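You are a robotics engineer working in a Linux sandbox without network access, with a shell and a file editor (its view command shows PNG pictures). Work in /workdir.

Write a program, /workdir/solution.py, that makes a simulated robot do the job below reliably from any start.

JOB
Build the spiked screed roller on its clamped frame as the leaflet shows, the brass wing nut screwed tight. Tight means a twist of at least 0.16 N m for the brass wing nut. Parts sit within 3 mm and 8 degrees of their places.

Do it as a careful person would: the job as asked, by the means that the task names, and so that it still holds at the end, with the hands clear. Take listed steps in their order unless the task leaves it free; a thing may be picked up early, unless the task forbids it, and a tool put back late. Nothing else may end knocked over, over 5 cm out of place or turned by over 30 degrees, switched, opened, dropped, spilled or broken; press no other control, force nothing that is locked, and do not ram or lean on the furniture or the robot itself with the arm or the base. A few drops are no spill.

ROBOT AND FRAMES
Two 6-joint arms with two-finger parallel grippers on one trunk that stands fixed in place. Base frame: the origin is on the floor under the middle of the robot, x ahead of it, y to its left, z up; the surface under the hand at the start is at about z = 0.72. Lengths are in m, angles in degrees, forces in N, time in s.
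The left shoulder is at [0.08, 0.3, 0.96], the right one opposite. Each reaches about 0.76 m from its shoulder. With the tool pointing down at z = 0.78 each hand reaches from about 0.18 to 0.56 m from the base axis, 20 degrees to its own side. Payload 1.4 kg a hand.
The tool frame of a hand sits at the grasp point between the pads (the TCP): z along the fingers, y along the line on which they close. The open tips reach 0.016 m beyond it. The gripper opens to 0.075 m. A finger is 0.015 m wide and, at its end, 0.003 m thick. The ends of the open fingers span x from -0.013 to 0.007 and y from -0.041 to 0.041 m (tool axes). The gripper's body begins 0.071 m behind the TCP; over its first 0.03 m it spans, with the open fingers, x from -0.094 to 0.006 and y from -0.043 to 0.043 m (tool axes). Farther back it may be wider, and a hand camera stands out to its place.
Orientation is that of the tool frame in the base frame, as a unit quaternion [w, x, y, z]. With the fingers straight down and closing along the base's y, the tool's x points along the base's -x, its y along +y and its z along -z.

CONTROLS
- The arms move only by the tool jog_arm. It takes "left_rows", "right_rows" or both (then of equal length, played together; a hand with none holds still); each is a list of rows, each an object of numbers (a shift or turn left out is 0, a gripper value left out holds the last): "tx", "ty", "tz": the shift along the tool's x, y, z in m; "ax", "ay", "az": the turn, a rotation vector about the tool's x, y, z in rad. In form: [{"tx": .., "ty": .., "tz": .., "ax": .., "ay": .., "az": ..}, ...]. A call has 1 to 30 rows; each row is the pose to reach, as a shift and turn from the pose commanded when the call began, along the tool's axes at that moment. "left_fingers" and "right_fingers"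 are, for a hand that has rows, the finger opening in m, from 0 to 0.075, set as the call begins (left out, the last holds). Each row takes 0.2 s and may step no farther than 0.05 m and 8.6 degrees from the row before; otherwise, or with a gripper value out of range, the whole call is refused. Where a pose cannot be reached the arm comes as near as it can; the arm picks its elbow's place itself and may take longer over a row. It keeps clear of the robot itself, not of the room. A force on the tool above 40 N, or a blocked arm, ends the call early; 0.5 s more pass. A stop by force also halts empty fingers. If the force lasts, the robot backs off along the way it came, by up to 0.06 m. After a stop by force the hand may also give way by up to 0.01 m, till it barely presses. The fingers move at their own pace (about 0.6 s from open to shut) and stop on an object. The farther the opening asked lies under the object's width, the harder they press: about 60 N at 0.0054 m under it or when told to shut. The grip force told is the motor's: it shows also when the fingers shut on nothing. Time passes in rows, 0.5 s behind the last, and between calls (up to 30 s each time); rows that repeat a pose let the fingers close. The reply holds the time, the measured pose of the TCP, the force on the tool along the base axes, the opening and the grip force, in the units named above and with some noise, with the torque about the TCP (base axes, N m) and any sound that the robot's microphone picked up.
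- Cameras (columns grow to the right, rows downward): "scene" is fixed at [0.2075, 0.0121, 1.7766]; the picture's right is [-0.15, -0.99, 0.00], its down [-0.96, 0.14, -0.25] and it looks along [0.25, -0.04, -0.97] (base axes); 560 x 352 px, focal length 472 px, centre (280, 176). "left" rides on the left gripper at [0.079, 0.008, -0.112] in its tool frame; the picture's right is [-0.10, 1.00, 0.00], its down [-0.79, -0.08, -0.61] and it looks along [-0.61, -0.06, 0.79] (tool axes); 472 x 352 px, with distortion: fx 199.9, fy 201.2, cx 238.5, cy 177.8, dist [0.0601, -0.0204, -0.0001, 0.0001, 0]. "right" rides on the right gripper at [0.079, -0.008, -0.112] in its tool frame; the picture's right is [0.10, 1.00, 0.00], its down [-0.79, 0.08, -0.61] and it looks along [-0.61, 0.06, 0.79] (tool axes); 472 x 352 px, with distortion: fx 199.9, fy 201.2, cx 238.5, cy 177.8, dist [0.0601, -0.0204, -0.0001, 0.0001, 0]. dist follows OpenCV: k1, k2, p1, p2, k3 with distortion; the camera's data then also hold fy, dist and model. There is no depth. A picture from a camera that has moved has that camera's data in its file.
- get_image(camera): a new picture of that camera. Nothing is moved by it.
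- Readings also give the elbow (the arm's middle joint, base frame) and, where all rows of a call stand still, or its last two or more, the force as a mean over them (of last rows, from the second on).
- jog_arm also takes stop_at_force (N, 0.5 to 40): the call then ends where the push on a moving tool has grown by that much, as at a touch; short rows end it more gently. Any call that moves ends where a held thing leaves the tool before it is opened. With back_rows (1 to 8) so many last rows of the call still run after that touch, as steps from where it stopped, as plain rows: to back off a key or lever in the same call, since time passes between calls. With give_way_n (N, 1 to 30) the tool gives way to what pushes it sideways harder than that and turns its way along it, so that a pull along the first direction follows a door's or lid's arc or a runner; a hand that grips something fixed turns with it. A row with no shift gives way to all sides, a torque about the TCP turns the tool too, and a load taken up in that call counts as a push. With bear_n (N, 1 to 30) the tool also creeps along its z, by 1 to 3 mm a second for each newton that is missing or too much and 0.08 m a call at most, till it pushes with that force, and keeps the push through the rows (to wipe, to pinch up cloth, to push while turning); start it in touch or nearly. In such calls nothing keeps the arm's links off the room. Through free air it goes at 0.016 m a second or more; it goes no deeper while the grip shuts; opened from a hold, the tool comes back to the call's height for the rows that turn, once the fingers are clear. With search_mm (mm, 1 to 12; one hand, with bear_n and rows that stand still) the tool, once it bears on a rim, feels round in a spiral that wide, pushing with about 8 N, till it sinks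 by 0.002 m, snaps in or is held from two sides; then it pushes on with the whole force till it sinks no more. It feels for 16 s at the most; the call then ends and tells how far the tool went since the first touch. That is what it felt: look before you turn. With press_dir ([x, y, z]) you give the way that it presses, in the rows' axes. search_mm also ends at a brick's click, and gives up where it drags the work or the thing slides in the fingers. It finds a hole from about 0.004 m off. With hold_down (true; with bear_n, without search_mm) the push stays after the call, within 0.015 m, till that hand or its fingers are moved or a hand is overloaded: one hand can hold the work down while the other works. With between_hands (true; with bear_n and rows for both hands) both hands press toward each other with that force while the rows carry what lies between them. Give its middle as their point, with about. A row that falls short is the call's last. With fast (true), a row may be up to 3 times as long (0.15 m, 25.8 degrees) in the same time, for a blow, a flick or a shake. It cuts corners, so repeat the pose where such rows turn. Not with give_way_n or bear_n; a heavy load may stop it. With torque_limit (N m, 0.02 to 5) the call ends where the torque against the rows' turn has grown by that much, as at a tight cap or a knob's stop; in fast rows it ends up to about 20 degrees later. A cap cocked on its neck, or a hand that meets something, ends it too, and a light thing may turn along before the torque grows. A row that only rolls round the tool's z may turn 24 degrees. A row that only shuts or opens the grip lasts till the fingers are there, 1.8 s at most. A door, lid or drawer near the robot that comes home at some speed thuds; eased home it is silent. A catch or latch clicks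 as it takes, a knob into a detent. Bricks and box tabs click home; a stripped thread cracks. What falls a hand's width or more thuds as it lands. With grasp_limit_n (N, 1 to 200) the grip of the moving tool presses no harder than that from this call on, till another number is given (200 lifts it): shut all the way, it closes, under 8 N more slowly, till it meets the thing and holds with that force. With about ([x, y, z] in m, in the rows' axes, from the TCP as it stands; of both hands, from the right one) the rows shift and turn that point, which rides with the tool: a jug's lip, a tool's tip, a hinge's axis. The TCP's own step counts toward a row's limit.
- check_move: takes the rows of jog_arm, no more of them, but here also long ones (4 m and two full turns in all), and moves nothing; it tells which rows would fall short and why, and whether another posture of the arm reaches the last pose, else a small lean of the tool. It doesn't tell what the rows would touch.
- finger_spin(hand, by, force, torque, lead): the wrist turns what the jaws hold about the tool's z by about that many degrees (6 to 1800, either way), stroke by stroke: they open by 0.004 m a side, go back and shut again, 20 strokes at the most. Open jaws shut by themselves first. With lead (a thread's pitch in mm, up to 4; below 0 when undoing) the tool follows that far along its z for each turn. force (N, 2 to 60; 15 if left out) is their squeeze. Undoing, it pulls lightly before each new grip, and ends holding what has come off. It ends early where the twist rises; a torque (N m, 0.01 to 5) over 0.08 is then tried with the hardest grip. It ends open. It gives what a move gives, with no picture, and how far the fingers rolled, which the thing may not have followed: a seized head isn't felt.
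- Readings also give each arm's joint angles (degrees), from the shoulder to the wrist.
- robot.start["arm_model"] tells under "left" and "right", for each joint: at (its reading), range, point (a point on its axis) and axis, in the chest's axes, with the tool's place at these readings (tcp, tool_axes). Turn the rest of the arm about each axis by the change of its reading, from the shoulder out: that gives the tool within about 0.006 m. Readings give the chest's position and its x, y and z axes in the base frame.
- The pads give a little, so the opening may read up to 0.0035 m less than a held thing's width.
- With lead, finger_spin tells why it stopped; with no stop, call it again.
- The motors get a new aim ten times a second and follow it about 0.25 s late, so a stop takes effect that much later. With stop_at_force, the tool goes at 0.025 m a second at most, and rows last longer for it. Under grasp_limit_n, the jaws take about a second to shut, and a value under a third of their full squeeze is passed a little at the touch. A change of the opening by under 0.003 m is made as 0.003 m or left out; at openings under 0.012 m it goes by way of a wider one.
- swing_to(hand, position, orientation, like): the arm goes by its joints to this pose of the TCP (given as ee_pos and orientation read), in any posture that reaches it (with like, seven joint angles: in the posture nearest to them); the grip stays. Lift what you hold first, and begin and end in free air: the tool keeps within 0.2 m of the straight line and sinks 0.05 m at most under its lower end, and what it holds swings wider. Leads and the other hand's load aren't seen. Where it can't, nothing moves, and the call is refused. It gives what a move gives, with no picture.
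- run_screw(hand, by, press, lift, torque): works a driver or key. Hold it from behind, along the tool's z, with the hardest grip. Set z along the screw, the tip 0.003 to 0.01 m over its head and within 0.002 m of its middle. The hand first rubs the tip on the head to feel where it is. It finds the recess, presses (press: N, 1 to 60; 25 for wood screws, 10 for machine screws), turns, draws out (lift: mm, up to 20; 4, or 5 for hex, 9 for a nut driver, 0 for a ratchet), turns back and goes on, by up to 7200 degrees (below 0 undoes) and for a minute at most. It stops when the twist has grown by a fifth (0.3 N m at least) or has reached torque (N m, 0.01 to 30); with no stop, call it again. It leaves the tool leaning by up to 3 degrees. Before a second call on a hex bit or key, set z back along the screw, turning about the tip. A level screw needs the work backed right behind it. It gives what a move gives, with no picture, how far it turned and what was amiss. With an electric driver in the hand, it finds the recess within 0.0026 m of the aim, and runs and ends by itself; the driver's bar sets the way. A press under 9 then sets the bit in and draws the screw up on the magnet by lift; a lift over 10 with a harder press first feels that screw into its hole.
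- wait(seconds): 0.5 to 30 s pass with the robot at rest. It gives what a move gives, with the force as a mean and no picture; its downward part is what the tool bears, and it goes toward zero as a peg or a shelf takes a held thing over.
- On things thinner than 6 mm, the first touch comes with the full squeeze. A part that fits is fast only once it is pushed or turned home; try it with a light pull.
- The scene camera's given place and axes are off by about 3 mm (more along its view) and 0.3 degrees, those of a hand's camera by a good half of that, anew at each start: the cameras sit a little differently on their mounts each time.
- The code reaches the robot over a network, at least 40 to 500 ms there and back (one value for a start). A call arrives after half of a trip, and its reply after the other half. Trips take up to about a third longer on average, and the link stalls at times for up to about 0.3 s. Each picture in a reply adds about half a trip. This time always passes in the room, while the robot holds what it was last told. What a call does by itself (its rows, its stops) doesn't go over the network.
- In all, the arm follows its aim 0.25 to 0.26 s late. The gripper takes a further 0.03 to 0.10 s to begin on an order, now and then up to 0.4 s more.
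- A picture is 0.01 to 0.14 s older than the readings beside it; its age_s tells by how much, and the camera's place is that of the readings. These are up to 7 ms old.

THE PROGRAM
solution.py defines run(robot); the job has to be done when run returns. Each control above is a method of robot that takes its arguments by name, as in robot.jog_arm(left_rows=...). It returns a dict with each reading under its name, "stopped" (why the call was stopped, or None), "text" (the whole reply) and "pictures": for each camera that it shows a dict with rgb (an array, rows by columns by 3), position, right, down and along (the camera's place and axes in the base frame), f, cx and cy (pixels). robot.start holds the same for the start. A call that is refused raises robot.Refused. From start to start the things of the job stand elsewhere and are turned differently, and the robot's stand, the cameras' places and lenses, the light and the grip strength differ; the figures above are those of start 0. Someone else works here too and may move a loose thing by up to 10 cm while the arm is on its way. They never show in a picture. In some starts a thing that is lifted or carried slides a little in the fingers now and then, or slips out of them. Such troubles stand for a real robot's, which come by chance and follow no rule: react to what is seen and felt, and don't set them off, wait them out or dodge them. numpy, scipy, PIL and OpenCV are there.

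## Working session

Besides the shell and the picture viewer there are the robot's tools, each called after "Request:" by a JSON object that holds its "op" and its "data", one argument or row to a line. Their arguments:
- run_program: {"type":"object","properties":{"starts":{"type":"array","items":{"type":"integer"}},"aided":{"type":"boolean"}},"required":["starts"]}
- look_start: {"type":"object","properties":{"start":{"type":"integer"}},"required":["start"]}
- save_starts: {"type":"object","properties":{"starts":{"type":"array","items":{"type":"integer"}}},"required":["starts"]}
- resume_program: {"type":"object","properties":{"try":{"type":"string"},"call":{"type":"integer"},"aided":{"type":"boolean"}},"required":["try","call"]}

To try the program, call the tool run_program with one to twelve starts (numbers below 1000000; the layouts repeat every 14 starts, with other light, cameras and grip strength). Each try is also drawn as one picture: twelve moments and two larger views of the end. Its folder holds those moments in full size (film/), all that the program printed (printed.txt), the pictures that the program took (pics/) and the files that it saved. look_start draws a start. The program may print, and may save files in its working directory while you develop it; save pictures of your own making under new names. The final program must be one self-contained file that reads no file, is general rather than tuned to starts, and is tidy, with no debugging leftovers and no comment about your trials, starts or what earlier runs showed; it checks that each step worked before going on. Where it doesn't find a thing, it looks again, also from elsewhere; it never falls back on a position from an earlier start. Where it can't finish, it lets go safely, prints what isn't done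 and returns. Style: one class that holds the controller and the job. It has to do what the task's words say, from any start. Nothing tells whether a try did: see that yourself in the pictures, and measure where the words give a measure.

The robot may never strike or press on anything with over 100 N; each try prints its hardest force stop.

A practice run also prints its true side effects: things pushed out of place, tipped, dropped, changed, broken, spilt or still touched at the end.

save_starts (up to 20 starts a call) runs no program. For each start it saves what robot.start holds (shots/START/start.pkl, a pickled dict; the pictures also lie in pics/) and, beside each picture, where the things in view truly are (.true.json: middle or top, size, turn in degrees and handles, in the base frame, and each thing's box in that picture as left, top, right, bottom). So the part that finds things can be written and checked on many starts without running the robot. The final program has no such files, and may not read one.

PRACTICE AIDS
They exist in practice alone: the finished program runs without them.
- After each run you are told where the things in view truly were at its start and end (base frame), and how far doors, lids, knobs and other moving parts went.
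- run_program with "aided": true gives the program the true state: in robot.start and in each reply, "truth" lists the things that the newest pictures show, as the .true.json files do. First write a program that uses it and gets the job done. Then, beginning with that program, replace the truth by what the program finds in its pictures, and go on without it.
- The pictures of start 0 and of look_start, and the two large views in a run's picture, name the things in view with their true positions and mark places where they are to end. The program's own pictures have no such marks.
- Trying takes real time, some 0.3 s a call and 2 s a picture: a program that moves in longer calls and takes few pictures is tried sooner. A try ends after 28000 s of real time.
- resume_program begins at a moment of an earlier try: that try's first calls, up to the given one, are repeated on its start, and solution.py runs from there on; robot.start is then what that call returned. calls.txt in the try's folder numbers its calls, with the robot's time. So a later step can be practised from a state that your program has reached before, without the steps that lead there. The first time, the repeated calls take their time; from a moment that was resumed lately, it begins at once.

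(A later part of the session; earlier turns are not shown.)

```bash
cd /workdir; cat src/e_job.py
```

```text
    # ------------------------------------------------------------ taking parts

    def forget(self, thing):
        self.loose = [other for other in self.loose if other is not thing]

    def approach(self, things):
        """Brings a hand to where it can look at one of these things and take it. Gives the grasp.

        After misses it chooses more freely, so as not to repeat them.
        """
        ranked = [(grasp.cost + rank / 4 + self.chance.uniform(0, min(self.misses, 4)), grasp) for thing in things
                  for rank, grasp in enumerate(self.plan_grasps(thing)) if rank & (rank + 1) == 0]
        for _, grasp in sorted(ranked, key=lambda entry: entry[0])[:16]:
            self.use(grasp.hand)
            if abs(self.opening(grasp.hand) - grasp.opening) > 0.003:
                self.grip(grasp.hand, grasp.opening)
            if self.travel((grasp.view, grasp.R), then=[(grasp.ready, grasp.R), (grasp.p, grasp.R)]):
                return grasp
        raise RuntimeError("the %s cannot be reached" % things[0].kind)

    def locate(self, grasp):
        """Measures the part with the hand's camera and lets the grasp follow. False if it has to be planned anew."""
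        thing, view = grasp.thing, self.look(self.hand)
        kind, turns = thing.kind, [3 * DEG * Z] * (thing.kind in KEYED or not upright(thing))
        if kind == "nut" and abs(thing.R[2, 2]) < 0.2:
            turns.append(12 * DEG * thing.R[:, 2])
        found = fit([view], SHAPES[kind], thing.p, thing.R, freedom([0.0025 * X, 0.0025 * Y], turns), (2, 1, 0.5), 0.002)
        near = found
        if found.score < 1.4 * LEAST_SCORE[kind] or kind == "nut":
            allowed = self.open_ground(thing) & (apart(GRID, thing.p) < 0.13)
            other = max(find([view], kind, 2, allowed), key=lambda other: other.score, default=found)
            found = other if other.score > 1.1 * found.score else found
        if found.score < LEAST_SCORE[kind]:
            raise RuntimeError("the %s is not where it was" % kind)
        turn, moved = spin(2, turn_vector(found.R @ thing.R.T)[2]), apart(found.p, thing.p)
        grasp.p, grasp.ready, grasp.view = (found.p + turn @ (p - thing.p) for p in (grasp.p, grasp.ready, grasp.view))
        grasp.R, thing.p, thing.R = turn @ grasp.R, found.p, found.R
        return found is near and moved < 0.007

    def pick_up(self, grasp):
        """Takes the part, after a last look from close by. False if it is not there or not felt in the fingers."""
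        hand, thing, R = grasp.hand, grasp.thing, grasp.R
        self.glide(hand, [(grasp.ready, R)])
        self.settle(hand, 0.002, 2)
        found = fit([self.look(hand)], SHAPES[thing.kind], thing.p, thing.R, freedom([0.0015 * R[:, 1], 0.0015 * Z]))
        taken = found.score > 0.7 * LEAST_SCORE[thing.kind]
        if taken:
            self.glide(hand, [(grasp.p + (found.p - thing.p) @ R[:, 1] * R[:, 1], R)], 0.01)
            taken, p = length(self.settle(hand)) < 0.005, self.aim[hand][0]
        if taken:
            if grasp.deep:
                self.glide(hand, [strained(hand, (p - 0.003 * Z, R), p + 0.016 * R[:, 2], -Z)])
            missing = p - self.pose(hand)[0]
            taken = abs(self.grip(hand, 0, grasp.force) - grasp.width) < grasp.leeway
        if not taken:
            self.lead[hand] = np.zeros(3)
            self.grip(hand, grasp.opening)
            self.glide(hand, [(grasp.ready, R), (grasp.view, R)], 0.015)
            return False
        self.forget(thing)
        self.held = self.gripped = Record(kind=thing.kind, p=grasp.held.p + missing @ R * [1, 0, 1], R=grasp.held.R)
        self.glide(hand, [(p + grasp.lift * Z, R)], 0.01)
        self.glide(hand, [(grasp.ready, R), (grasp.view, R)], 0.015)
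        return True

    def measure_held(self, view):
        """Finds how the part sits in the fingers. False if it has slid far from where it was gripped."""
        kind, (p, R) = self.held.kind, self.pose(self.hand)
        if self.opening(self.hand) < WIDTH[kind] - 0.006:
            raise RuntimeError("the %s has left the fingers" % kind)
        part = in_room(self.gripped, p, R)
        twists = [2 * DEG * part.R[:, 2]] * (kind in KEYED)
        found = fit([view], SHAPES[kind], part.p, part.R, freedom([0.001 * R[:, 1], 0.0015 * Z], twists), stiffness=0.01)
        steady = found.score > HELD_SCORE[kind]
        if not steady:
            ways = freedom([0.001 * R[:, 1], 0.005 * R[:, 0], 0.005 * R[:, 2]], [8 * DEG * R[:, 1]] + twists,
                           part.p - p - 0.012 * R[:, 2])
            other = fit([view], SHAPES[kind], part.p, part.R, ways, (3, 1.3, 0.5), 0.01)
            steady = other.score < 1.2 * found.score and found.score > 0.7 * HELD_SCORE[kind]
            found = found if steady else other
        found.kind = kind
        self.held = in_hand(found, p, R)
        return steady

    def let_go(self, away):
        """Opens the fingers and draws them back. Gives where the part was let go."""
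        hand = self.hand
        part, self.held = in_room(self.held, *self.pose(hand)), None
        self.grip(hand, max(self.opening(hand), WIDTH[part.kind]) + LEEWAY)
        self.shift(hand, away, 0.015)
        return part

    def set_down(self, stand_up=False):
        """Puts the held part on a bare spot of the table, turned so that it can be taken well."""
        hand = self.hand
        for spot in self.plan_set_down(hand, self.held, stand_up)[:8]:
            if self.travel((spot.p + 0.06 * Z, spot.R), then=[(spot.p, spot.R)]):
                self.glide(hand, [(spot.p + 0.012 * Z, spot.R)], 0.015)
                self.settle(hand, 0.002, 2)
                self.glide(hand, [(spot.p, spot.R)], 0.004)
                self.settle(hand, 0.001, 2)
                self.loose.append(landed(self.let_go(0.06 * Z)))
                return
        raise RuntimeError("there is no place to put the %s down" % self.held.kind)

    def fetch(self, kind):
        """Gets a part of this kind into a hand, held so that it can go onto the axle."""
        things = [thing for thing in self.loose if thing.kind == kind]
        for _ in range(14):
            if not things:
                raise RuntimeError("no %s is in sight" % kind)
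            grasp = self.approach(things)
            things = [grasp.thing]
            if not self.locate(grasp):
                continue
            if not self.pick_up(grasp):
                self.misses += 1
                continue
            if grasp.use == "fit":
                return
            if grasp.use == "raise":
                self.measure_held(self.look(self.hand))
            self.set_down(grasp.use == "raise")
            things = self.loose[-1:]
        raise RuntimeError("the %s cannot be taken in a useful way" % kind)

    # ------------------------------------------------------------ fitting parts

    def foot(self):
        """Where the held part's foot is."""
        return in_room(self.held, *self.pose(self.hand)).p

    def holding(self, foot, R, force=(0, 0, 0)):
        """Where to send the tool to have the held part's foot there, pushing with this force (ahead, aside, up)."""
        return strained(self.hand, (foot - R @ self.held.p, R), foot, spin(2, tool_yaw(R)) @ force)

    def sight_axle(self, view):
        """Where the axle stands, as this view shows it."""
        bare = max(self.seat(), CORE_TOP if "core" in self.built else TIP - 0.04)
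        shape = solid([cylinder(0.004, bare - TABLE, AXLE_TIP, 16)])
        across = heading(bearing(self.frame.p - view.p) + np.pi / 2)
        return fit([view], shape, self.frame.p, self.frame.R, freedom([0.0015 * across]), stiffness=0.01).p

    def sight_core(self, view, axle):
        """Corrects the core's turn, which is known from the last part that went on, if the view shows it otherwise."""
        ways = freedom([0.001 * view.R[:, 0], 0.001 * Z], [5 * DEG * Z])
        top = max((fit([view], solid([hexagon(0.02, 0)]), at_height(axle, CORE_TOP), spin(2, self.key_yaw + turn * DEG), ways)
                   for turn in (0, -15, 15, 30)), key=lambda found: found.score)
        if top.score > 0.28 and abs(wrap(bearing(top.R[:, 0]) - self.key_yaw, 60 * DEG)) > 7 * DEG:
            self.key_yaw = bearing(top.R[:, 0])

    def line_up(self):
        """Holds the part over the axle's tip and measures both by eye. Gives the plan for fitting it, and the axle's place."""
        hand, kind = self.hand, self.held.kind
        over = at_height(self.frame.p, TIP + 0.015 + 0.4 * RADIUS[kind])
        plan = self.plan_fitting(hand, self.held)
        for _ in range(3):
            if not plan or not self.travel(self.holding(over, plan.R), then=[
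                    self.holding(over, leaned(plan.R)), self.holding(at_height(over, plan.lowest), plan.R)]):
                break
            self.settle(hand, 0.0015, 2)
            view = self.look(hand)
            if not self.measure_held(view) and kind != "core":
                raise RuntimeError("the %s has slid in the fingers" % kind)
            axle = self.sight_axle(view)
            if kind == "ring":
                self.sight_core(view, axle)
            before, plan = plan, self.plan_fitting(hand, self.held)
            if plan and length(turn_vector(before.R.T @ plan.R)) < 13 * DEG:
                return plan, axle
        raise RuntimeError("the %s cannot be held over the axle" % kind)

    def sweep(self, mouth, R):
        """Wipes the part, its far edge raised, across `mouth` until its hole hooks on, and rights it."""
        hand, ahead = self.hand, heading(tool_yaw(R))
        start, down = mouth - 0.004 * ahead, PUSH[self.held.kind]
        self.glide(hand, [self.holding(at_height(mouth - 0.002 * ahead, self.foot()[2]), leaned(R)),
                          self.holding(start + 0.006 * Z, leaned(R))], 0.008)
        self.settle(hand, 0.001, 2)
        path = [self.holding(start + 0.005 * (1 - s) * Z, leaned(R), (0, 0, -s * s * down)) for s in np.linspace(0.2, 1, 5)]
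        path += [self.holding(start + 0.008 * s * ahead, leaned(R), (s * down, 0, -down)) for s in np.linspace(0, 1, 14)]
        path += [self.holding(mouth + (0.001 + 0.003 * s) * ahead, leaned(R, s), ((1 + s) * down / 2, 0, s - 1 - down))
                 for s in np.linspace(1, 0, 8)]
        self.glide(hand, path)

    def rock(self, R, pushes, down):
        """Presses the part down where it is while pushing it to these sides in turn. Gives where its foot is then."""
        foot = self.foot()
        self.glide(self.hand, [self.holding(foot, R, (2.5 * ahead, 2.5 * aside, -down)) for ahead, aside in pushes], 0.015)
        return self.foot()

    def slide_on(self, mouth, plan):
        """Works the part down the axle as far as the hand can take it. False if the axle is not felt to hold it."""
        for _ in range(3):
            if self.foot()[2] > mouth[2] - 0.011:
                self.rock(plan.R, STAR, 3)
        if self.foot()[2] > mouth[2] - 0.006:
            return False
        ends = [self.rock(plan.R, [(0, aside)], 0.5) for aside in (1, -1)]
        if apart(*ends) > 0.011:
            return False
        centre, catches = np.mean(ends, 0), 0
        while catches < 3 and self.foot()[2] > plan.lowest + 0.003:
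            before = self.foot()[2]
            goal = at_height(centre, max(before - 0.025, plan.lowest - 0.001))
            self.glide(self.hand, [self.holding(goal, plan.R, (0, 0, -0.5))], 0.006)
            if self.foot()[2] > max((before + goal[2]) / 2, plan.lowest + 0.003):
                self.rock(plan.R, STAR, 3)
            catches = catches + 1 if self.foot()[2] > before - 0.003 else 0
        self.glide(self.hand, [self.holding(at_height(centre, self.foot()[2]), plan.R)])
        return True

    def screw_on(self, plan):
        """Turns the nut on the axle's tip while pressing it down. False if a pull then lifts it off."""
        hand, foot = self.hand, self.foot()
        turns = spin(2, -np.linspace(0, FIRST_STROKE, 18)) @ plan.R
        self.glide(hand, [self.holding(foot, R, (0, 0, -3)) for R in turns])
        foot = self.foot()
        self.glide(hand, [self.holding(foot, turns[-1], (0, 0, 3))], 0.004)
        if self.foot()[2] > foot[2] + 0.009:
            return False
        self.glide(hand, [self.holding(foot, turns[-1])], 0.004)
        return True

    def put_on(self):
        """Feels the held part onto the axle, takes it down as far as the hand can go and lets go."""
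        hand, kind = self.hand, self.held.kind
        for ahead, aside, twist in RETRIES:
            plan, axle = self.line_up()
            plan.R = spin(2, twist * DEG * (kind == "ring")) @ plan.R
            mouth = at_height(axle, CORE_TOP if kind == "ring" else TIP) + spin(2, tool_yaw(plan.R)) @ [ahead, aside, 0]
            self.sweep(mouth, plan.R)
            if self.screw_on(plan) if kind == "nut" else self.slide_on(mouth, plan):
                part = self.let_go(0.02 * Z - 0.045 * heading(tool_yaw(self.aim[hand][1])))
                if kind in KEYED:
                    self.key_yaw = bearing(part.R[:, 0])
                return
            p, R = self.pose(hand)
            self.glide(hand, [(p, R), (p + (TIP + 0.025 - self.foot()[2]) * Z, R)], 0.008)
        raise RuntimeError("the %s does not go onto the axle" % kind)

    # ------------------------------------------------------------ checking the stack

    def inspect(self, level):
        """Pictures of the axle at this height, each from another place."""
        for aside, above in ((0, 0.05), (30, 0.05), (-30, 0.05), (0, 0.1), (-15, 0.14)):
            yaw = bearing(self.frame.p - SHOULDER[self.hand]) + aside * DEG
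            if self.travel((at_height(self.frame.p - 0.07 * heading(yaw), level + above), tool(yaw, 35 * DEG))):
                yield self.look(self.hand)

    def sight_fitted(self, view, kind, level):
        """The best fit of this part on the axle, about this height."""
        across = heading(bearing(self.frame.p - view.p) + np.pi / 2)
        ways = freedom([0.001 * across, 0.0015 * Z], [4 * DEG * Z] * (kind in KEYED))
        return fit([view], SHAPES[kind], at_height(self.frame.p, level), spin(2, self.key_yaw), ways)

    def shows_seated(self, view, kind):
        if kind == "ring":
            levels = TABLE + AXLE_SHOULDER + HEIGHT["disc"] + HEIGHT["ring"] * np.arange(0.5, 10)
            around = self.frame.p + 0.0125 * heading(bearing(view.p - self.frame.p) + np.linspace(-20, 20, 5) * DEG)
            probes = np.array([[at_height(p, z) for p in around] for z in levels])
            blue = blueness(view.rgb)
            shown = sample(blue - np.median(blue), project(view, probes)).mean(1) > 0.4
            return (shown == (np.arange(len(levels)) <= self.built.count("ring"))).all()
        level = TIP - 0.0025 if kind == "nut" else self.seat()
        found = self.sight_fitted(view, kind, level)
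        return found.score > SEATED_SCORE[kind] and abs(found.p[2] - level) < 0.004

    def is_seated(self, kind):
        """Whether the working hand's camera shows this part in its place on the axle."""
        return any(self.shows_seated(view, kind) for view in self.inspect(self.seat() + min(HEIGHT[kind], 0.07)))

    # ------------------------------------------------------------ tightening

    def reach_nut(self):
        """Brings a hand up to the nut. Gives the plan for its strokes."""
        for plan in self.plan_turning():
            self.use(plan.hand)
            self.grip(plan.hand, NUT_CLEAR)
            poses = stroke(self.frame.p, TIP, plan.tilt, plan.middle, plan.first)
            p, R = poses[0]
            if self.travel((p - 0.045 * heading(plan.middle) + 0.02 * Z, R),
                           then=poses + stroke(self.frame.p, NUT_SEAT, plan.tilt, plan.first, plan.last)):
                return plan
        raise RuntimeError("no hand can turn the nut")

    def tighten(self):
        """Turns the nut by its hub, stroke by stroke, until it resists with TWIST.

        Wings that stand more than WING_PLAY askew to the pads are pushed on by the closing fingers.
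        """
        plan = self.reach_nut()
        hand, yaw, wound, stalls = plan.hand, plan.middle, FIRST_STROKE, 0
        for _ in range(45):
            level = max(TIP - 0.0018 - PITCH * wound / (2 * np.pi), NUT_SEAT)
            wings = plan.first + WING_REACH - (plan.first + WING_REACH - self.key_yaw) % np.pi
            start = np.clip(wings + 10 * DEG, plan.last, plan.first)
            self.glide(hand, stroke(self.frame.p, level, plan.tilt, yaw, start))
            self.settle(hand, 0.0015, 2)
            idle = self.reading[hand + "_moment"][2]
            if self.grip(hand, 0, LIGHT_GRIP) < 0.008:
                raise RuntimeError("the fingers missed the nut")
            if self.reading[hand + "_moment"][2] - idle < TWIST:
                self.follow(hand, stroke(self.frame.p, level, plan.tilt, start, plan.last), torque_limit=TWIST)
            twist = self.reading[hand + "_moment"][2] - idle
            yaw = start + wrap(tool_yaw(self.pose(hand)[1]) - start)
            self.key_yaw = yaw + min(wings - start, WING_PLAY)
            wound += wings - self.key_yaw
            self.grip(hand, NUT_CLEAR)
            stalls = stalls + 1 if twist > 0.8 * TWIST else 0
            if stalls == 2:
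                break
        self.shift(hand, 0.02 * Z - 0.045 * heading(yaw), 0.015)
        found = self.sight_fitted(next(self.inspect(TIP)), "nut", NUT_SEAT)
        print("tight", twist, wound / DEG, found.score, found.p[2] * 1000, wrap(bearing(found.R[:, 0]) - self.key_yaw, np.pi) / DEG)

    # ------------------------------------------------------------ the job

    def recover(self):
        """After a setback: frees the hand and takes stock anew."""
        hand = self.hand
        if self.held and self.opening(hand) > 0.006:
            self.set_down()
            return
        if hand:
            self.held = None
            self.grip(hand, WIDEST)
        self.search()

    def add(self, kind):
        self.fetch(kind)
        self.put_on()
        if not self.is_seated(kind):
            raise RuntimeError("the %s does not show in its place" % kind)
        self.built.append(kind)
        self.misses = 0

    def build(self):
        setbacks, pending = 0, False
        while len(self.built) < len(ORDER):
            try:
                if pending:
                    self.recover()
                pending = False
                self.add(ORDER[len(self.built)])
            except RuntimeError as trouble:
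                print("Setback:", trouble)
                setbacks, pending = setbacks + 1, True
                self.misses += 1
                if setbacks > 3:
                    raise
        self.tighten()
        self.use(None)
```

```bash
cd /workdir; cat dev/hook.py dev/mk.sh dev/tail1.py dev/tail4.py dev/sub.py dev/data.py dev/v_log.py
```

```text
# ======== development only
import pickle, time, zlib, sys, os, traceback
np.set_printoptions(precision=1, suppress=True, linewidth=200)
NAME = dict(ring='spike ring', disc='end disc', collar='steel collar', core='six-sided core', nut='brass wing nut')
import builtins
DEVLOG = None
def print(*a, **k):
    global DEVLOG
    DEVLOG = DEVLOG or open('dev.txt', 'w')
    k['flush'] = True; builtins.print(*a, file=DEVLOG, **k)
class Spy:
    def __init__(s, robot):
        s.r = robot; s.start = robot.start; s.Refused = robot.Refused; s.truth = robot.start.get('truth'); s.log = []; s.n = 0; s.last = robot.start; s.pics = 0; s.moves = []
    def __getattr__(s, name):
        def call(**k):
            s.n += 1
            try: r = getattr(s.r, name)(**k)
            except s.Refused as e: print('  REFUSED', s.n, name, e); raise
            if name == 'get_image':
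                s.truth = r.get('truth'); s.pics += 1
            elif 'time_s' in r and name != 'check_move': s.last = r
            if name == 'check_move' and 'every row is in reach' not in r['text']: print('  CHECK', s.n, r['text'][:200])
            if r.get('stopped'): print('  STOP', s.n, name, r['stopped'])
            if r.get('heard'): print('  HEARD', s.n, r['heard'])
            return r
        return call
def pack(view):
    d = {k: v for k, v in vars(view).items() if k in ('camera','read','p','R','opening','focal','middle','lens','q')}
    d['png'] = cv2.imencode('.png', view.rgb)[1]
    return d
_fit = fit
FITS = []
def fit(views, shape, p, R, ways, *a, **k):
    r = _fit(views, shape, p, R, ways, *a, **k); FITS.append((p, R, r)); return r
class Dev(RollerBuilder):
    def say(s, *a): print('[%d %.0fs]' % (s.robot.n, s.robot.last['time_s']), *a, flush=True)
    def look(s, camera):
        v = RollerBuilder.look(s, camera); d = pack(v); d['truth'] = s.robot.truth; d['n'] = s.robot.n; d['tag'] = sys._getframe(1).f_code.co_name
        d['held'] = s.held and dict(vars(s.held)); d['built'] = list(s.built); d['key_yaw'] = s.key_yaw; d['gripped'] = s.held and dict(vars(s.gripped))
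        if camera in HANDS: d['tool'] = s.pose(camera)
        if s.frame is not None: d['frame'] = vars(s.frame)
        s.robot.log.append(d); s.last_view = d; return v
    def follow(s, hand, poses, step=0.03, **o):
        r = RollerBuilder.follow(s, hand, poses, step, **o)
        if r: s.robot.moves.append((s.robot.n, hand, s.command[hand], s.read_pose(hand), s.reading[hand + '_ft_force'], s.reading[hand + '_moment'], s.reading[hand + '_joint angles']))
        return r
    def true(s, kind, near):
        T = [t for t in s.robot.truth or [] if t['name'].endswith(NAME[kind])]
        return min(T, key=lambda t: length(np.array(t['centre']) - near)) if T else None
    def versus(s, thing, R):
        t = s.true(thing.kind, middle_of(thing))
        if not t: return ''
        A = spin(2, tool_yaw(R)); per = dict(ring=60, core=60, nut=180).get(thing.kind)
        return 'vs truth %s tilt %.0f/%s' % ((middle_of(thing) - t['centre']) @ A * 1000, np.arccos(min(thing.R[2, 2], 1)) / DEG, t.get('tilt')) + (' dyaw %.0f' % wrap(bearing(thing.R[:, 0]) / DEG - t.get('yaw', 0), per) if per else '')
    def approach(s, things):
        g = RollerBuilder.approach(s, things); s.say('approach', g.thing.kind, g.hand, g.use, 'yaw %.0f tilt %.0f cost %.1f' % (tool_yaw(g.R) / DEG, tool_tilt(g.R) / DEG, g.cost), g.thing.p * 1000); return g
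    def locate(s, g):
        thing = g.thing; p = thing.p; FITS.clear(); r = None
        try: r = RollerBuilder.locate(s, g); return r
        finally: s.say('locate', r, 'score %.2f/%.2f moved' % (FITS[0][2].score, max(f[2].score for f in FITS)), (thing.p - p) @ spin(2, tool_yaw(s.aim[s.hand][1])) * 1000, s.versus(thing, s.aim[s.hand][1]))
    def pick_up(s, g):
        FITS.clear(); r = None; s.widths = []
        try: r = RollerBuilder.pick_up(s, g); return r
        finally: s.say('picked' if r else 'MISSED', 'close look %.2f' % FITS[0][2].score, (FITS[0][2].p - FITS[0][0]) @ spin(2, tool_yaw(g.R)) * 1000, 'widths', s.widths, 'lead', s.lead[g.hand] * 1000)
    def measure_held(s, view):
        h = s.gripped; FITS.clear(); r = None
        try: r = RollerBuilder.measure_held(s, view); return r
        finally:
            p, R = s.pose(s.hand); A = spin(2, tool_yaw(R))
            s.say('held' if r else 'SLID', ['%.2f' % f[2].score for f in FITS], 'change', (R @ (s.held.p - h.p)) @ A * 1000, turn_vector(s.held.R @ h.R.T) @ R.T @ A / DEG, s.versus(in_room(s.held, p, R), R))
    def sight_axle(s, view):
        a = RollerBuilder.sight_axle(s, view); A = spin(2, tool_yaw(s.aim[s.hand][1])); s.axle_note = 'axle %.2f at %.1f' % (FITS[-1][2].score, (a - s.frame.p) @ A[:, 1] * 1000); return a
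    def sight_core(s, view, axle):
        k = s.key_yaw; RollerBuilder.sight_core(s, view, axle); t = s.true('core', axle)
        if k != s.key_yaw: s.say('CORE YAW changed by %.0f' % (wrap(s.key_yaw - k, 60 * DEG) / DEG), t and wrap(s.key_yaw / DEG - t['yaw'], 60))
    def rel(s): return (s.foot() - s.mouth) @ spin(2, tool_yaw(s.aim[s.hand][1])) * 1000
    def sweep(s, mouth, R):
        s.mouth = mouth; RollerBuilder.sweep(s, mouth, R); s.rocks = []
        s.say('sweep', s.held.kind, s.hand, s.rel(), 'yaw %.0f off %.0f tilt %.0f' % (tool_yaw(R) / DEG, wrap(tool_yaw(R) - bearing(mouth - SHOULDER[s.hand])) / DEG, tool_tilt(R) / DEG), s.axle_note)
    def rock(s, R, pushes, down):
        f = RollerBuilder.rock(s, R, pushes, down); s.rocks.append(('*%.0f' % s.rel()[2]) if len(pushes) > 1 else 't%.1f,%.1f' % tuple(s.rel()[:2])); return f
    def slide_on(s, mouth, plan):
        n = s.robot.n; r = RollerBuilder.slide_on(s, mouth, plan); s.say('slid on' if r else 'NOT ON', *s.rocks, 'to %.4f of %.4f in %d calls' % (s.foot()[2], plan.lowest, s.robot.n - n)); return r
    def add(s, kind):
        RollerBuilder.add(s, kind); s.checkpoint()
    def search(s):
        RollerBuilder.search(s); s.say('searched', [(t.kind, (t.p[:2] * 1000).round().tolist(), '%.2f' % t.likeness) for t in s.loose])
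    def screw_on(s, plan):
        r = RollerBuilder.screw_on(s, plan); s.say('screw_on', r, s.rel(), [(m[3][0][2] * 1000).round(1) for m in s.robot.moves[-4:]]); return r
    def shows_seated(s, view, kind):
        FITS.clear(); r = RollerBuilder.shows_seated(s, view, kind)
        s.say('SEATED' if r else 'NOT SEATED', kind, [('%.2f' % f[2].score, (f[2].p - f[0]) * 1000) for f in FITS], sorted([(t['centre'][2], t['name'][-4:]) for t in s.robot.truth or [] if apart(t['centre'], s.frame.p) < .012])[-2:]); return r
    def set_down(s, *a):
        RollerBuilder.set_down(s, *a); t = s.loose[-1]; s.say('set down', t.kind, t.p * 1000, 'upright' if upright(t) else 'lying')
    def grip(s, hand, opening, force=FULL_GRIP):
        before = s.reading[hand + '_moment'][2], tool_yaw(s.pose(hand)[1]) / DEG, s.opening(hand)
        w = RollerBuilder.grip(s, hand, opening, force); s.widths = getattr(s, 'widths', [])[-3:] + [w]
        if 'nut' in s.built: s.say('  grip %.3f: before Mz %.2f yaw %.0f w %.4f, after Mz %.2f w %.4f' % (opening, *before, s.reading[hand + '_moment'][2], w))
        return w
    def checkpoint(s):
        pickle.dump({k: v for k, v in vars(s).items() if k not in ('robot', 'reading', 'last_view')}, open('state_%d.pkl' % s.robot.n, 'wb'))
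        s.say('checkpoint', len(s.built), 'cpu %.0f' % time.process_time())
    def restore(s, path):
        vars(s).update(pickle.load(open(path, 'rb'))); s.key_yaw = vars(s).pop('core_yaw', s.key_yaw); s.robot.n = int(path.split('_')[-1][:-4])
    def dump(s): pickle.dump(s.robot.log, open('log.pkl', 'wb')); pickle.dump(s.robot.moves, open('moves.pkl', 'wb'))
#!/bin/bash
# mk.sh            -> full dev run ; mk.sh RUN N [tail] -> resume build
cd /workdir
if [ -z "$1" ]; then cat src/*.py dev/hook.py dev/tail1.py > solution.py
else (cat src/*.py dev/hook.py; echo "STATE = '/workdir/runs/$1/state_$2.pkl'"; cat dev/${3:-tail2}.py) > solution.py; fi
python -m py_compile solution.py
def run(robot):
    b = Dev(Spy(robot))
    try:
        b.get_bearings(); b.checkpoint(); print('frame', b.frame.p * 1000, [(t.kind[:2], round(float(t.likeness), 2)) for t in b.loose])
        b.build()
    except Exception: print(traceback.format_exc())
    b.dump(); print('END built', len(b.built), 'cpu %.0f' % time.process_time())
def lean(R, a): return R @ spin(1, -a * DEG)
def sweep2(b, mouth, R, a, down, side, x0, x1, bias, cycles, rows):
    hand, ahead = b.hand, heading(tool_yaw(R))
    start = mouth + x0 * ahead
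    b.glide(hand, [b.holding(at_height(start, b.foot()[2]), lean(R, a)), b.holding(start + 0.006 * Z, lean(R, a))], 0.008)
    b.settle(hand, 0.001, 2); r0 = b.rel()
    b.glide(hand, [b.holding(start + 0.005 * (1 - s) * Z, lean(R, a), (s * s * bias, 0, -s * s * down)) for s in np.linspace(0.15, 1, 7)]); r1 = b.rel()
    n = cycles * rows; tri = lambda u: 2 / np.pi * np.arcsin(np.sin(2 * np.pi * u))
    b.glide(hand, [b.holding(start + (x1 - x0) * s * ahead, lean(R, a), (bias, side * tri(s * cycles), -down)) for s in np.arange(1, n + 1) / n])
    r2 = b.rel(); foot = b.foot()
    if a: b.glide(hand, [b.holding(foot, lean(R, a * s), (s * bias, 0, -down)) for s in np.linspace(1, 0, 6)])
    return r0, r1, r2, b.rel()
def where(b, tag):
    b.look(b.hand); t = b.true('nut', b.foot()); p, R = b.pose(b.hand)
    print('   ', tag, 'centre-foot', (np.array(t['centre']) - b.foot()) @ spin(2, tool_yaw(R)) * 1000, t.get('tilt'), b.opening(b.hand), b.reading[b.hand + '_grasp_force'], b.robot.last['time_s'])
def run(robot):
    b = Dev(Spy(robot)); b.restore(STATE)
    try:
        hand = b.hand; over = at_height(b.frame.p, TIP + 0.023); mid = bearing(b.frame.p - SHOULDER[hand])
        where(b, 'start')
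        R0 = b.plan_fitting(hand, b.held).R
        R = spin(2, mid - tool_yaw(R0)) @ R0
        b.travel(b.holding(over, R)); b.settle(hand, 0.0015, 2); where(b, 'carried'); axle = b.sight_axle(b.look(hand)); print(b.axle_note)
        b.mouth = at_height(axle, TIP)
        for par, (ahead, aside) in itertools.product(((6, 2, 1.5, -.002, .005, 0.7, 7, 8), (0, 2, 1.5, -.002, .005, 0.5, 7, 8), (9, 2, 1.5, -.002, .005, 0.8, 5, 6)), ((0, 0), (0, 1), (0, -1), (1.5, 0), (-1.5, 0), (0, 0))):
            t = b.true('nut', b.foot()); c = (np.array(t['centre']) - b.foot()) @ heading(tool_yaw(R)) - .003
            rs = sweep2(b, b.mouth + spin(2, tool_yaw(R)) @ [ahead / 1000 - c, aside / 1000, 0], R, *par)
            b.look(hand); t = b.true('nut', b.mouth); d = (np.array(t['centre']) - [.458, -.050, .9455]) @ spin(2, tool_yaw(R)) * 1000
            print('### c %.1f' % (c * 1000), par[0], ahead, aside, 'OK ' if length(d[:2]) < 1.6 and d[2] < -1 else '-- ', *rs, 'truth', d, t.get('tilt'))
            if d[2] < -3 and length(d[:2]) < 2: raise SystemError
            p, R1 = b.pose(hand); b.glide(hand, [(p, R1), (p + (TIP + 0.018 - b.foot()[2]) * Z, R1)], 0.008); b.look(hand)
    except Exception: print(traceback.format_exc())
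    b.dump()
def sub(f,a,b):
    f='/workdir/'+f; s=open(f).read(); assert s.count(a)==1,(f,s.count(a),a); open(f,'w').write(s.replace(a,b))
import sys,glob,pickle,os;sys.path[:0]=['/workdir/dev']
os.environ.setdefault('OMP_NUM_THREADS','1')
exec(''.join(open(f).read() for f in sorted(glob.glob('/workdir/src/*.py'))))
from mont import mont
np.set_printoptions(precision=2,suppress=True,linewidth=170)
def load(run):
    if isinstance(run,int): run=f'{18 if run<7 else 19:03d}_start{run}'
    L=pickle.load(open(f'/workdir/runs/{run}/log.pkl','rb'));V=[]
    for l in L:
        v=Record(**l);v.rgb=cv2.imdecode(l['png'],1);v.clear=clear_pixels(v);V.append(v)
    return V
def things(V,name):
    return sorted({(tuple(t['centre']),t.get('yaw',0)) for v in V for t in v.truth or [] if t['name'].endswith(name)})
def bgr(v): return np.ascontiguousarray(v.rgb[...,::-1])
def draw(v,items,centre=None,size=60,zoom=5,flip=True):
    c=project(v,items[0][1] if centre is None else centre);x0,y0=int(c[0])-size//2,int(c[1])-size//2
    im=cv2.warpAffine(bgr(v),np.array([[zoom,0,-zoom*x0+(zoom-1)/2],[0,zoom,-zoom*y0+(zoom-1)/2]],float),(size*zoom,size*zoom),flags=cv2.INTER_CUBIC)
    for g,p,R in [(g,p,R) for shape,p,R in items for g in shape]:
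        pts,n=outline(v,g.pieces,p,R);uv=project(v,pts@R.T+p)
        if not len(uv): continue
        for u,ok in zip(uv,sample(v.clear,uv[None])[0]): cv2.circle(im,tuple(np.round((u-[x0,y0])*zoom+(zoom-1)/2).astype(int).tolist()),0 if zoom<4 else 1,(0,255,0) if ok>.5 else (0,0,255),-1)
    return np.ascontiguousarray(im[::-1,::-1]) if flip and v.camera!='scene' else im
def offline(V):
    b=RollerBuilder.__new__(RollerBuilder);b.errors={"left": ERROR_MEAN.copy(), "right": ERROR_MEAN.copy(), "scene": np.zeros(30)};b.hand=b.held=b.frame=b.leaflet=b.block=None;b.loose=[];b.built=[];b.key_yaw=0.;b.misses=0;b.chance=np.random.default_rng(0);b.cleared=.3;b.searches=0;b.aim=dict(PARKED);b.command=dict(PARKED);b.lead={h:np.zeros(3) for h in HANDS};b.reading={h+'_gripper_width':.075 for h in HANDS}
    for v in V: b.place_camera(v)
    return b
def calibrated(i):
    V=load(i);b=offline(V);b.errors,b.marks=pickle.load(open(f'/tmp/cal{i}.pkl','rb'))[:2]
    for v in V: b.place_camera(v)
    return b,V
exec(open('/workdir/dev/data.py').read())
run,tag=sys.argv[1:3];size=int(sys.argv[3]) if sys.argv[3:] else 120;zoom=int(sys.argv[4]) if sys.argv[4:] else 3
ims=[]
for v in load(run):
    if v.tag in tag.split(',') and (len(sys.argv)<6 or str(v.n) in sys.argv[5].split(',')):
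        items=[];c=None
        if v.held: h=Record(**v.held);t=in_room(h,*v.tool);items=[(SHAPES[h.kind],t.p,t.R)];c=t.p-.006*Z
        else: c=v.tool[0]+.06*v.tool[1][:,2]
        if v.tag!='locate' and hasattr(v,'frame'): items+=[(solid([cylinder(.004,AXLE_TIP-.03,AXLE_TIP,16)]),v.frame['p'],np.eye(3))]
        im=draw(v,items,c,size,zoom);cv2.putText(im,str(v.n),(3,14),0,.5,(0,255,255));ims.append(im)
k=1280//(size*zoom)
ims+=[ims[0]*0]*(-len(ims)%k)
cv2.imwrite('v/a.png',np.vstack([np.hstack(ims[i:i+k]) for i in range(0,len(ims),k)]))
```

```bash
cd /workdir; cat dev/tail2.py; grep -n "" runs/030_start0/dev.txt | sed -n '1,200p' | cut -c1-170 | tail -n 75
```

```text
def run(robot):
    b = Dev(Spy(robot)); b.restore(STATE)
    try: b.build()
    except Exception: print(traceback.format_exc())
    b.dump(); print('END built', len(b.built), 'cpu %.0f' % time.process_time())
126:[540 754s] picked close look 0.61 [-0.   0.4  0.7] widths [0.0147] lead [ 0.6 -0.3 -0.8]
127:[543 757s] held ['0.53'] change [ 0.  -0.1  0.7] [-0.  -0.   1.5] vs truth [-0.2  3.4 -0.1] tilt 0/0 dyaw 3
128:[547 766s] sweep nut right [ 8.7  5.  -7. ] yaw 86 off 54 tilt 35 axle 0.38 at 0.9
129:[549 773s] screw_on False [-10.9  12.4  -7. ] [np.float64(956.6), np.float64(947.3), np.float64(934.8), np.float64(947.7)]
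130:[554 780s] held ['0.53'] change [-0.   0.1  0.7] [ 0.  -0.   0.5] vs truth [-2.   2.3 -0.7] tilt 0/1 dyaw 2
131:[558 789s] sweep nut right [-0.5  2.  -2.2] yaw 87 off 55 tilt 35 axle 0.27 at -0.6
132:[561 798s] screw_on True [-1.6 -1.4 -1.9] [np.float64(952.1), np.float64(951.8), np.float64(953.3), np.float64(952.9)]
133:[566 803s] SEATED nut [('0.55', array([ 0.8, -1.2, -0.1]))] [(0.919, 'llar'), (0.943, ' nut')]
134:[566 803s] checkpoint 13 cpu 75
135:[567 804s]   grip 0.056: before Mz -0.07 yaw 32 w 0.0282, after Mz -0.03 w 0.0563
136:[573 813s]   grip 0.000: before Mz 0.05 yaw -13 w 0.0563, after Mz -0.05 w 0.0141
137:[575 816s]   grip 0.056: before Mz 0.07 yaw -42 w 0.0141, after Mz 0.01 w 0.0557
138:[577 825s]   grip 0.000: before Mz -0.07 yaw -253 w 0.0557, after Mz 0.07 w 0.0147
139:[579 832s]   grip 0.056: before Mz 0.05 yaw -43 w 0.0141, after Mz 0.03 w 0.0560
140:[582 841s]   grip 0.000: before Mz 0.00 yaw -253 w 0.0560, after Mz -0.04 w 0.0141
141:[584 848s]   grip 0.056: before Mz 0.07 yaw -43 w 0.0141, after Mz -0.02 w 0.0557
142:[587 854s]   grip 0.000: before Mz -0.01 yaw -11 w 0.0557, after Mz 0.00 w 0.0144
143:[589 857s]   grip 0.056: before Mz 0.10 yaw -42 w 0.0141, after Mz 0.00 w 0.0563
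144:[592 866s]   grip 0.000: before Mz 0.03 yaw -253 w 0.0563, after Mz 0.03 w 0.0144
145:[594 874s]   grip 0.056: before Mz 0.02 yaw -43 w 0.0141, after Mz 0.01 w 0.0560
146:[596 879s]   grip 0.000: before Mz 0.00 yaw -12 w 0.0560, after Mz -0.03 w 0.0141
147:[598 882s]   grip 0.056: before Mz 0.09 yaw -42 w 0.0141, after Mz 0.02 w 0.0560
148:[600 890s]   grip 0.000: before Mz 0.00 yaw -253 w 0.0560, after Mz -0.02 w 0.0144
149:[602 897s]   grip 0.056: before Mz 0.04 yaw -43 w 0.0141, after Mz -0.01 w 0.0563
150:[606 903s]   grip 0.000: before Mz -0.02 yaw -13 w 0.0563, after Mz -0.08 w 0.0138
151:[608 907s]   grip 0.056: before Mz 0.07 yaw -42 w 0.0138, after Mz 0.00 w 0.0557
152:[611 916s]   grip 0.000: before Mz 0.02 yaw -253 w 0.0557, after Mz -0.06 w 0.0144
153:[613 922s]   grip 0.056: before Mz 0.04 yaw -43 w 0.0141, after Mz 0.02 w 0.0557
154:[616 928s]   grip 0.000: before Mz -0.07 yaw -12 w 0.0557, after Mz 0.00 w 0.0141
155:[618 932s]   grip 0.056: before Mz 0.04 yaw -42 w 0.0138, after Mz -0.01 w 0.0557
156:[620 940s]   grip 0.000: before Mz -0.03 yaw -253 w 0.0557, after Mz -0.04 w 0.0144
157:[622 947s]   grip 0.056: before Mz 0.03 yaw -43 w 0.0141, after Mz 0.00 w 0.0563
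158:[625 953s]   grip 0.000: before Mz -0.07 yaw -13 w 0.0563, after Mz -0.04 w 0.0138
159:[627 956s]   grip 0.056: before Mz 0.05 yaw -43 w 0.0138, after Mz -0.02 w 0.0563
160:[631 966s]   grip 0.000: before Mz 0.03 yaw -253 w 0.0563, after Mz 0.00 w 0.0144
161:[633 974s]   grip 0.056: before Mz 0.03 yaw -43 w 0.0141, after Mz 0.00 w 0.0557
162:[635 979s]   grip 0.000: before Mz -0.04 yaw -13 w 0.0557, after Mz -0.02 w 0.0141
163:[637 982s]   grip 0.056: before Mz 0.08 yaw -43 w 0.0141, after Mz 0.02 w 0.0557
164:[640 991s]   grip 0.000: before Mz -0.02 yaw -253 w 0.0557, after Mz 0.00 w 0.0144
165:[642 998s]   grip 0.056: before Mz 0.04 yaw -43 w 0.0141, after Mz -0.01 w 0.0557
166:[644 1003s]   grip 0.000: before Mz -0.03 yaw -13 w 0.0557, after Mz 0.00 w 0.0138
167:[646 1006s]   grip 0.056: before Mz 0.02 yaw -42 w 0.0138, after Mz 0.04 w 0.0560
168:[648 1014s]   grip 0.000: before Mz -0.03 yaw -253 w 0.0560, after Mz -0.03 w 0.0144
169:[650 1022s]   grip 0.056: before Mz 0.05 yaw -42 w 0.0141, after Mz 0.02 w 0.0563
170:[653 1027s]   grip 0.000: before Mz -0.03 yaw -12 w 0.0563, after Mz -0.02 w 0.0141
171:[655 1030s]   grip 0.056: before Mz 0.10 yaw -42 w 0.0141, after Mz -0.01 w 0.0557
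172:[657 1039s]   grip 0.000: before Mz -0.04 yaw -253 w 0.0557, after Mz -0.02 w 0.0144
173:[659 1046s]   grip 0.056: before Mz 0.04 yaw -43 w 0.0141, after Mz -0.01 w 0.0557
174:[661 1051s]   grip 0.000: before Mz -0.06 yaw -13 w 0.0557, after Mz -0.03 w 0.0138
175:[663 1054s]   grip 0.056: before Mz 0.05 yaw -42 w 0.0138, after Mz 0.05 w 0.0557
176:[666 1064s]   grip 0.000: before Mz 0.00 yaw -253 w 0.0557, after Mz -0.05 w 0.0144
177:[668 1070s]   grip 0.056: before Mz 0.08 yaw -43 w 0.0141, after Mz -0.03 w 0.0563
178:[670 1075s]   grip 0.000: before Mz -0.03 yaw -12 w 0.0563, after Mz 0.00 w 0.0144
179:[672 1078s]   grip 0.056: before Mz 0.06 yaw -43 w 0.0144, after Mz -0.01 w 0.0566
180:[675 1088s]   grip 0.000: before Mz -0.01 yaw -253 w 0.0566, after Mz 0.00 w 0.0141
181:  STOP 676 jog_arm stopped in row 10 (right hand): the torque grew by the amount asked; the commanded pose is now the measured one
182:[677 1092s]   grip 0.056: before Mz 0.21 yaw 61 w 0.0144, after Mz -0.01 w 0.0563
183:[680 1098s]   grip 0.000: before Mz 0.01 yaw -269 w 0.0563, after Mz 0.03 w 0.0147
184:  STOP 681 jog_arm stopped in row 8 (right hand): the torque grew by the amount asked; the commanded pose is now the measured one
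185:[682 1102s]   grip 0.056: before Mz 0.26 yaw 60 w 0.0147, after Mz 0.05 w 0.0566
186:[684 1106s]   grip 0.000: before Mz 0.01 yaw 59 w 0.0566, after Mz 0.39 w 0.0147
187:  STOP 685 jog_arm stopped in row 4 (right hand): the torque grew by the amount asked; the commanded pose is now the measured one
188:[686 1109s]   grip 0.056: before Mz 0.54 yaw 55 w 0.0163, after Mz 0.07 w 0.0563
189:[689 1113s]   grip 0.000: before Mz 0.05 yaw 54 w 0.0563, after Mz 0.43 w 0.0163
190:  STOP 690 jog_arm stopped in row 4 (right hand): the torque grew by the amount asked; the commanded pose is now the measured one
191:[691 1116s]   grip 0.056: before Mz 0.37 yaw 49 w 0.0182, after Mz 0.05 w 0.0563
192:[693 1120s]   grip 0.000: before Mz 0.04 yaw 48 w 0.0563, after Mz 0.36 w 0.0182
193:  STOP 694 jog_arm stopped in row 4 (right hand): the torque grew by the amount asked; the commanded pose is now the measured one
194:[695 1122s]   grip 0.056: before Mz 0.43 yaw 43 w 0.0198, after Mz 0.07 w 0.0560
195:[697 1126s]   grip 0.000: before Mz -0.01 yaw 42 w 0.0560, after Mz 0.37 w 0.0202
196:  STOP 698 jog_arm stopped in row 4 (right hand): the torque grew by the amount asked; the commanded pose is now the measured one
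197:[699 1129s]   grip 0.056: before Mz 0.34 yaw 39 w 0.0214, after Mz 0.04 w 0.0563
198:[701 1132s]   grip 0.000: before Mz -0.01 yaw 38 w 0.0563, after Mz 0.33 w 0.0214
199:  STOP 702 jog_arm stopped in row 4 (right hand): the torque grew by the amount asked; the commanded pose is now the measured one
200:[703 1135s]   grip 0.056: before Mz 0.18 yaw 34 w 0.0224, after Mz 0.00 w 0.0566
```

```bash
cd /workdir; cut -c1-200 runs/041_start0/dev.txt; ls runs | tail -n 15
```

```text
    start centre-foot [ 4.8  1.1 10.5] 1 0.0022 60.2 706.6
    carried centre-foot [ 5.5 -0.7 12.8] 0 0.0022 60.4 711.3
axle 0.22 at -0.1
### c 2.5 6 0 0 OK  [-2.9  0.3  7.9] [-4.4 -0.7 -2.3] [-1.1 -2.  -2.5] [-3.2 -1.4 -4.1] truth [ 0.   0.  -1.5] 0
### c 3.3 6 0 1 --  [-4.9  0.8  6. ] [-9.8  1.1 -3.4] [-0.  -0.2 -2.6] [-3.  -0.8 -3.3] truth [ 2.2 -0.2 -0.5] 3
### c 3.3 6 0 -1 --  [-5.8 -0.9  6.6] [-4.  -1.1 -3.1] [ 2.  -4.7 -2.7] [ 2.2 -4.5 -3.1] truth [ 8.1 -4.  -0.5] 2
### c 5.3 6 1.5 0 OK  [-4.6  0.4  6.9] [-8.9  0.2 -3.2] [-5.2 -0.2 -3. ] [-6.3  0.2 -4.3] truth [ 0.   0.  -1.5] 0
### c 5.9 6 -1.5 0 --  [-9.5  0.6  5.4] [-11.8  -0.   -4.1] [-1.7 -2.7 -2.4] [-1.6 -3.7 -3. ] truth [ 5.6 -2.4 -0.5] 2
### c 6.6 6 0 0 --  [-8.2 -0.   5.4] [-12.6   0.2  -3.6] [-4.4 -2.9 -2.5] [-7.7 -1.9 -2.7] truth [ 1.2 -1.9 -0.5] 2
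### c 7.7 0 0 0 OK  [-9.6 -0.3  6.8] [-12.4   0.7  -2.5] [-9.2 -0.6 -3.7] [-9.2 -0.6 -3.7] truth [ 0.   0.  -1.5] 3
### c 9.2 0 0 1 OK  [-11.6   1.7   6.1] [-13.6   1.7  -3.3] [-10.1   0.2  -3.6] [-10.1   0.2  -3.6] truth [ 0.   0.  -1.5] 0
### c 9.3 0 0 -1 OK  [-12.2  -0.1   4.2] [-14.3   1.7  -2.4] [-10.7  -0.8  -3. ] [-10.7  -0.8  -3. ] truth [ 0.   0.  -1.5] 0
### c 10.7 0 1.5 0 OK  [-11.1   0.    6.1] [-13.3  -0.2  -2.2] [-11.1  -0.8  -3. ] [-11.1  -0.8  -3. ] truth [ 0.   0.  -1.5] 0
### c 10.7 0 -1.5 0 --  [-15.3  -0.    5. ] [-16.5  -0.4  -2.2] [-6.5 -3.5 -2.7] [-6.5 -3.5 -2.7] truth [ 5.9 -3.7  0.5] 7
### c 12.4 0 0 0 --  [-14.5  -0.5   6.1] [-17.9   0.2  -3.4] [-12.5   0.2  -6. ] [-12.5   0.2  -6. ] truth [ 0.8 -0.5  1.5] 20
### c 13.3 9 0 0 --  [-15.3   0.8   7.2] [-20.7   0.2 -10.1] [-15.8   0.  -13.8] [-17.2  -1.1 -14.8] truth [-3.6 -0.1 -5.5] 23
### c 13.6 9 0 1 --  [-15.3   1.5   6. ] [-21.9   1.4  -8.1] [-16.7  -0.1 -10.1] [-22.5  -0.4 -12.4] truth [-9.4  0.  -2.5] 24
### c 13.3 9 0 -1 --  [-16.3  -0.9   6. ] [-20.6  -2.1 -10.2] [-16.   -2.1 -10.2] [-18.2  -2.3 -14.3] truth [-5.  -0.4 -4.5] 26
### c 13.5 9 1.5 0 --  [-14.6   0.1   5.6] [-20.8  -0.3  -9.2] [-14.3   0.8 -10.1] [-20.2  -1.8 -13.1] truth [-7.2 -0.2 -3.5] 27
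### c 13.2 9 -1.5 0 --  [-16.7   0.1   6.5] [-22.7   1.3  -8.7] [-18.    0.6 -12.1] [-21.7   0.2 -14.6] truth [-8.6 -0.5 -3.5] 29
### c 12.6 9 0 0 --  [-15.2   0.6   4.9] [-20.5   1.8  -9.4] [-15.   -0.7 -10.6] [-20.3  -1.  -14.7] truth [-7.2 -0.2 -3.5] 29
027_start0
028_start0
029_start0
030_start0
031_start0
032_start0
033_start0
034_start0
035_start0
036_start0
037_start0
038_start0
039_start0
040_start0
041_start0
```

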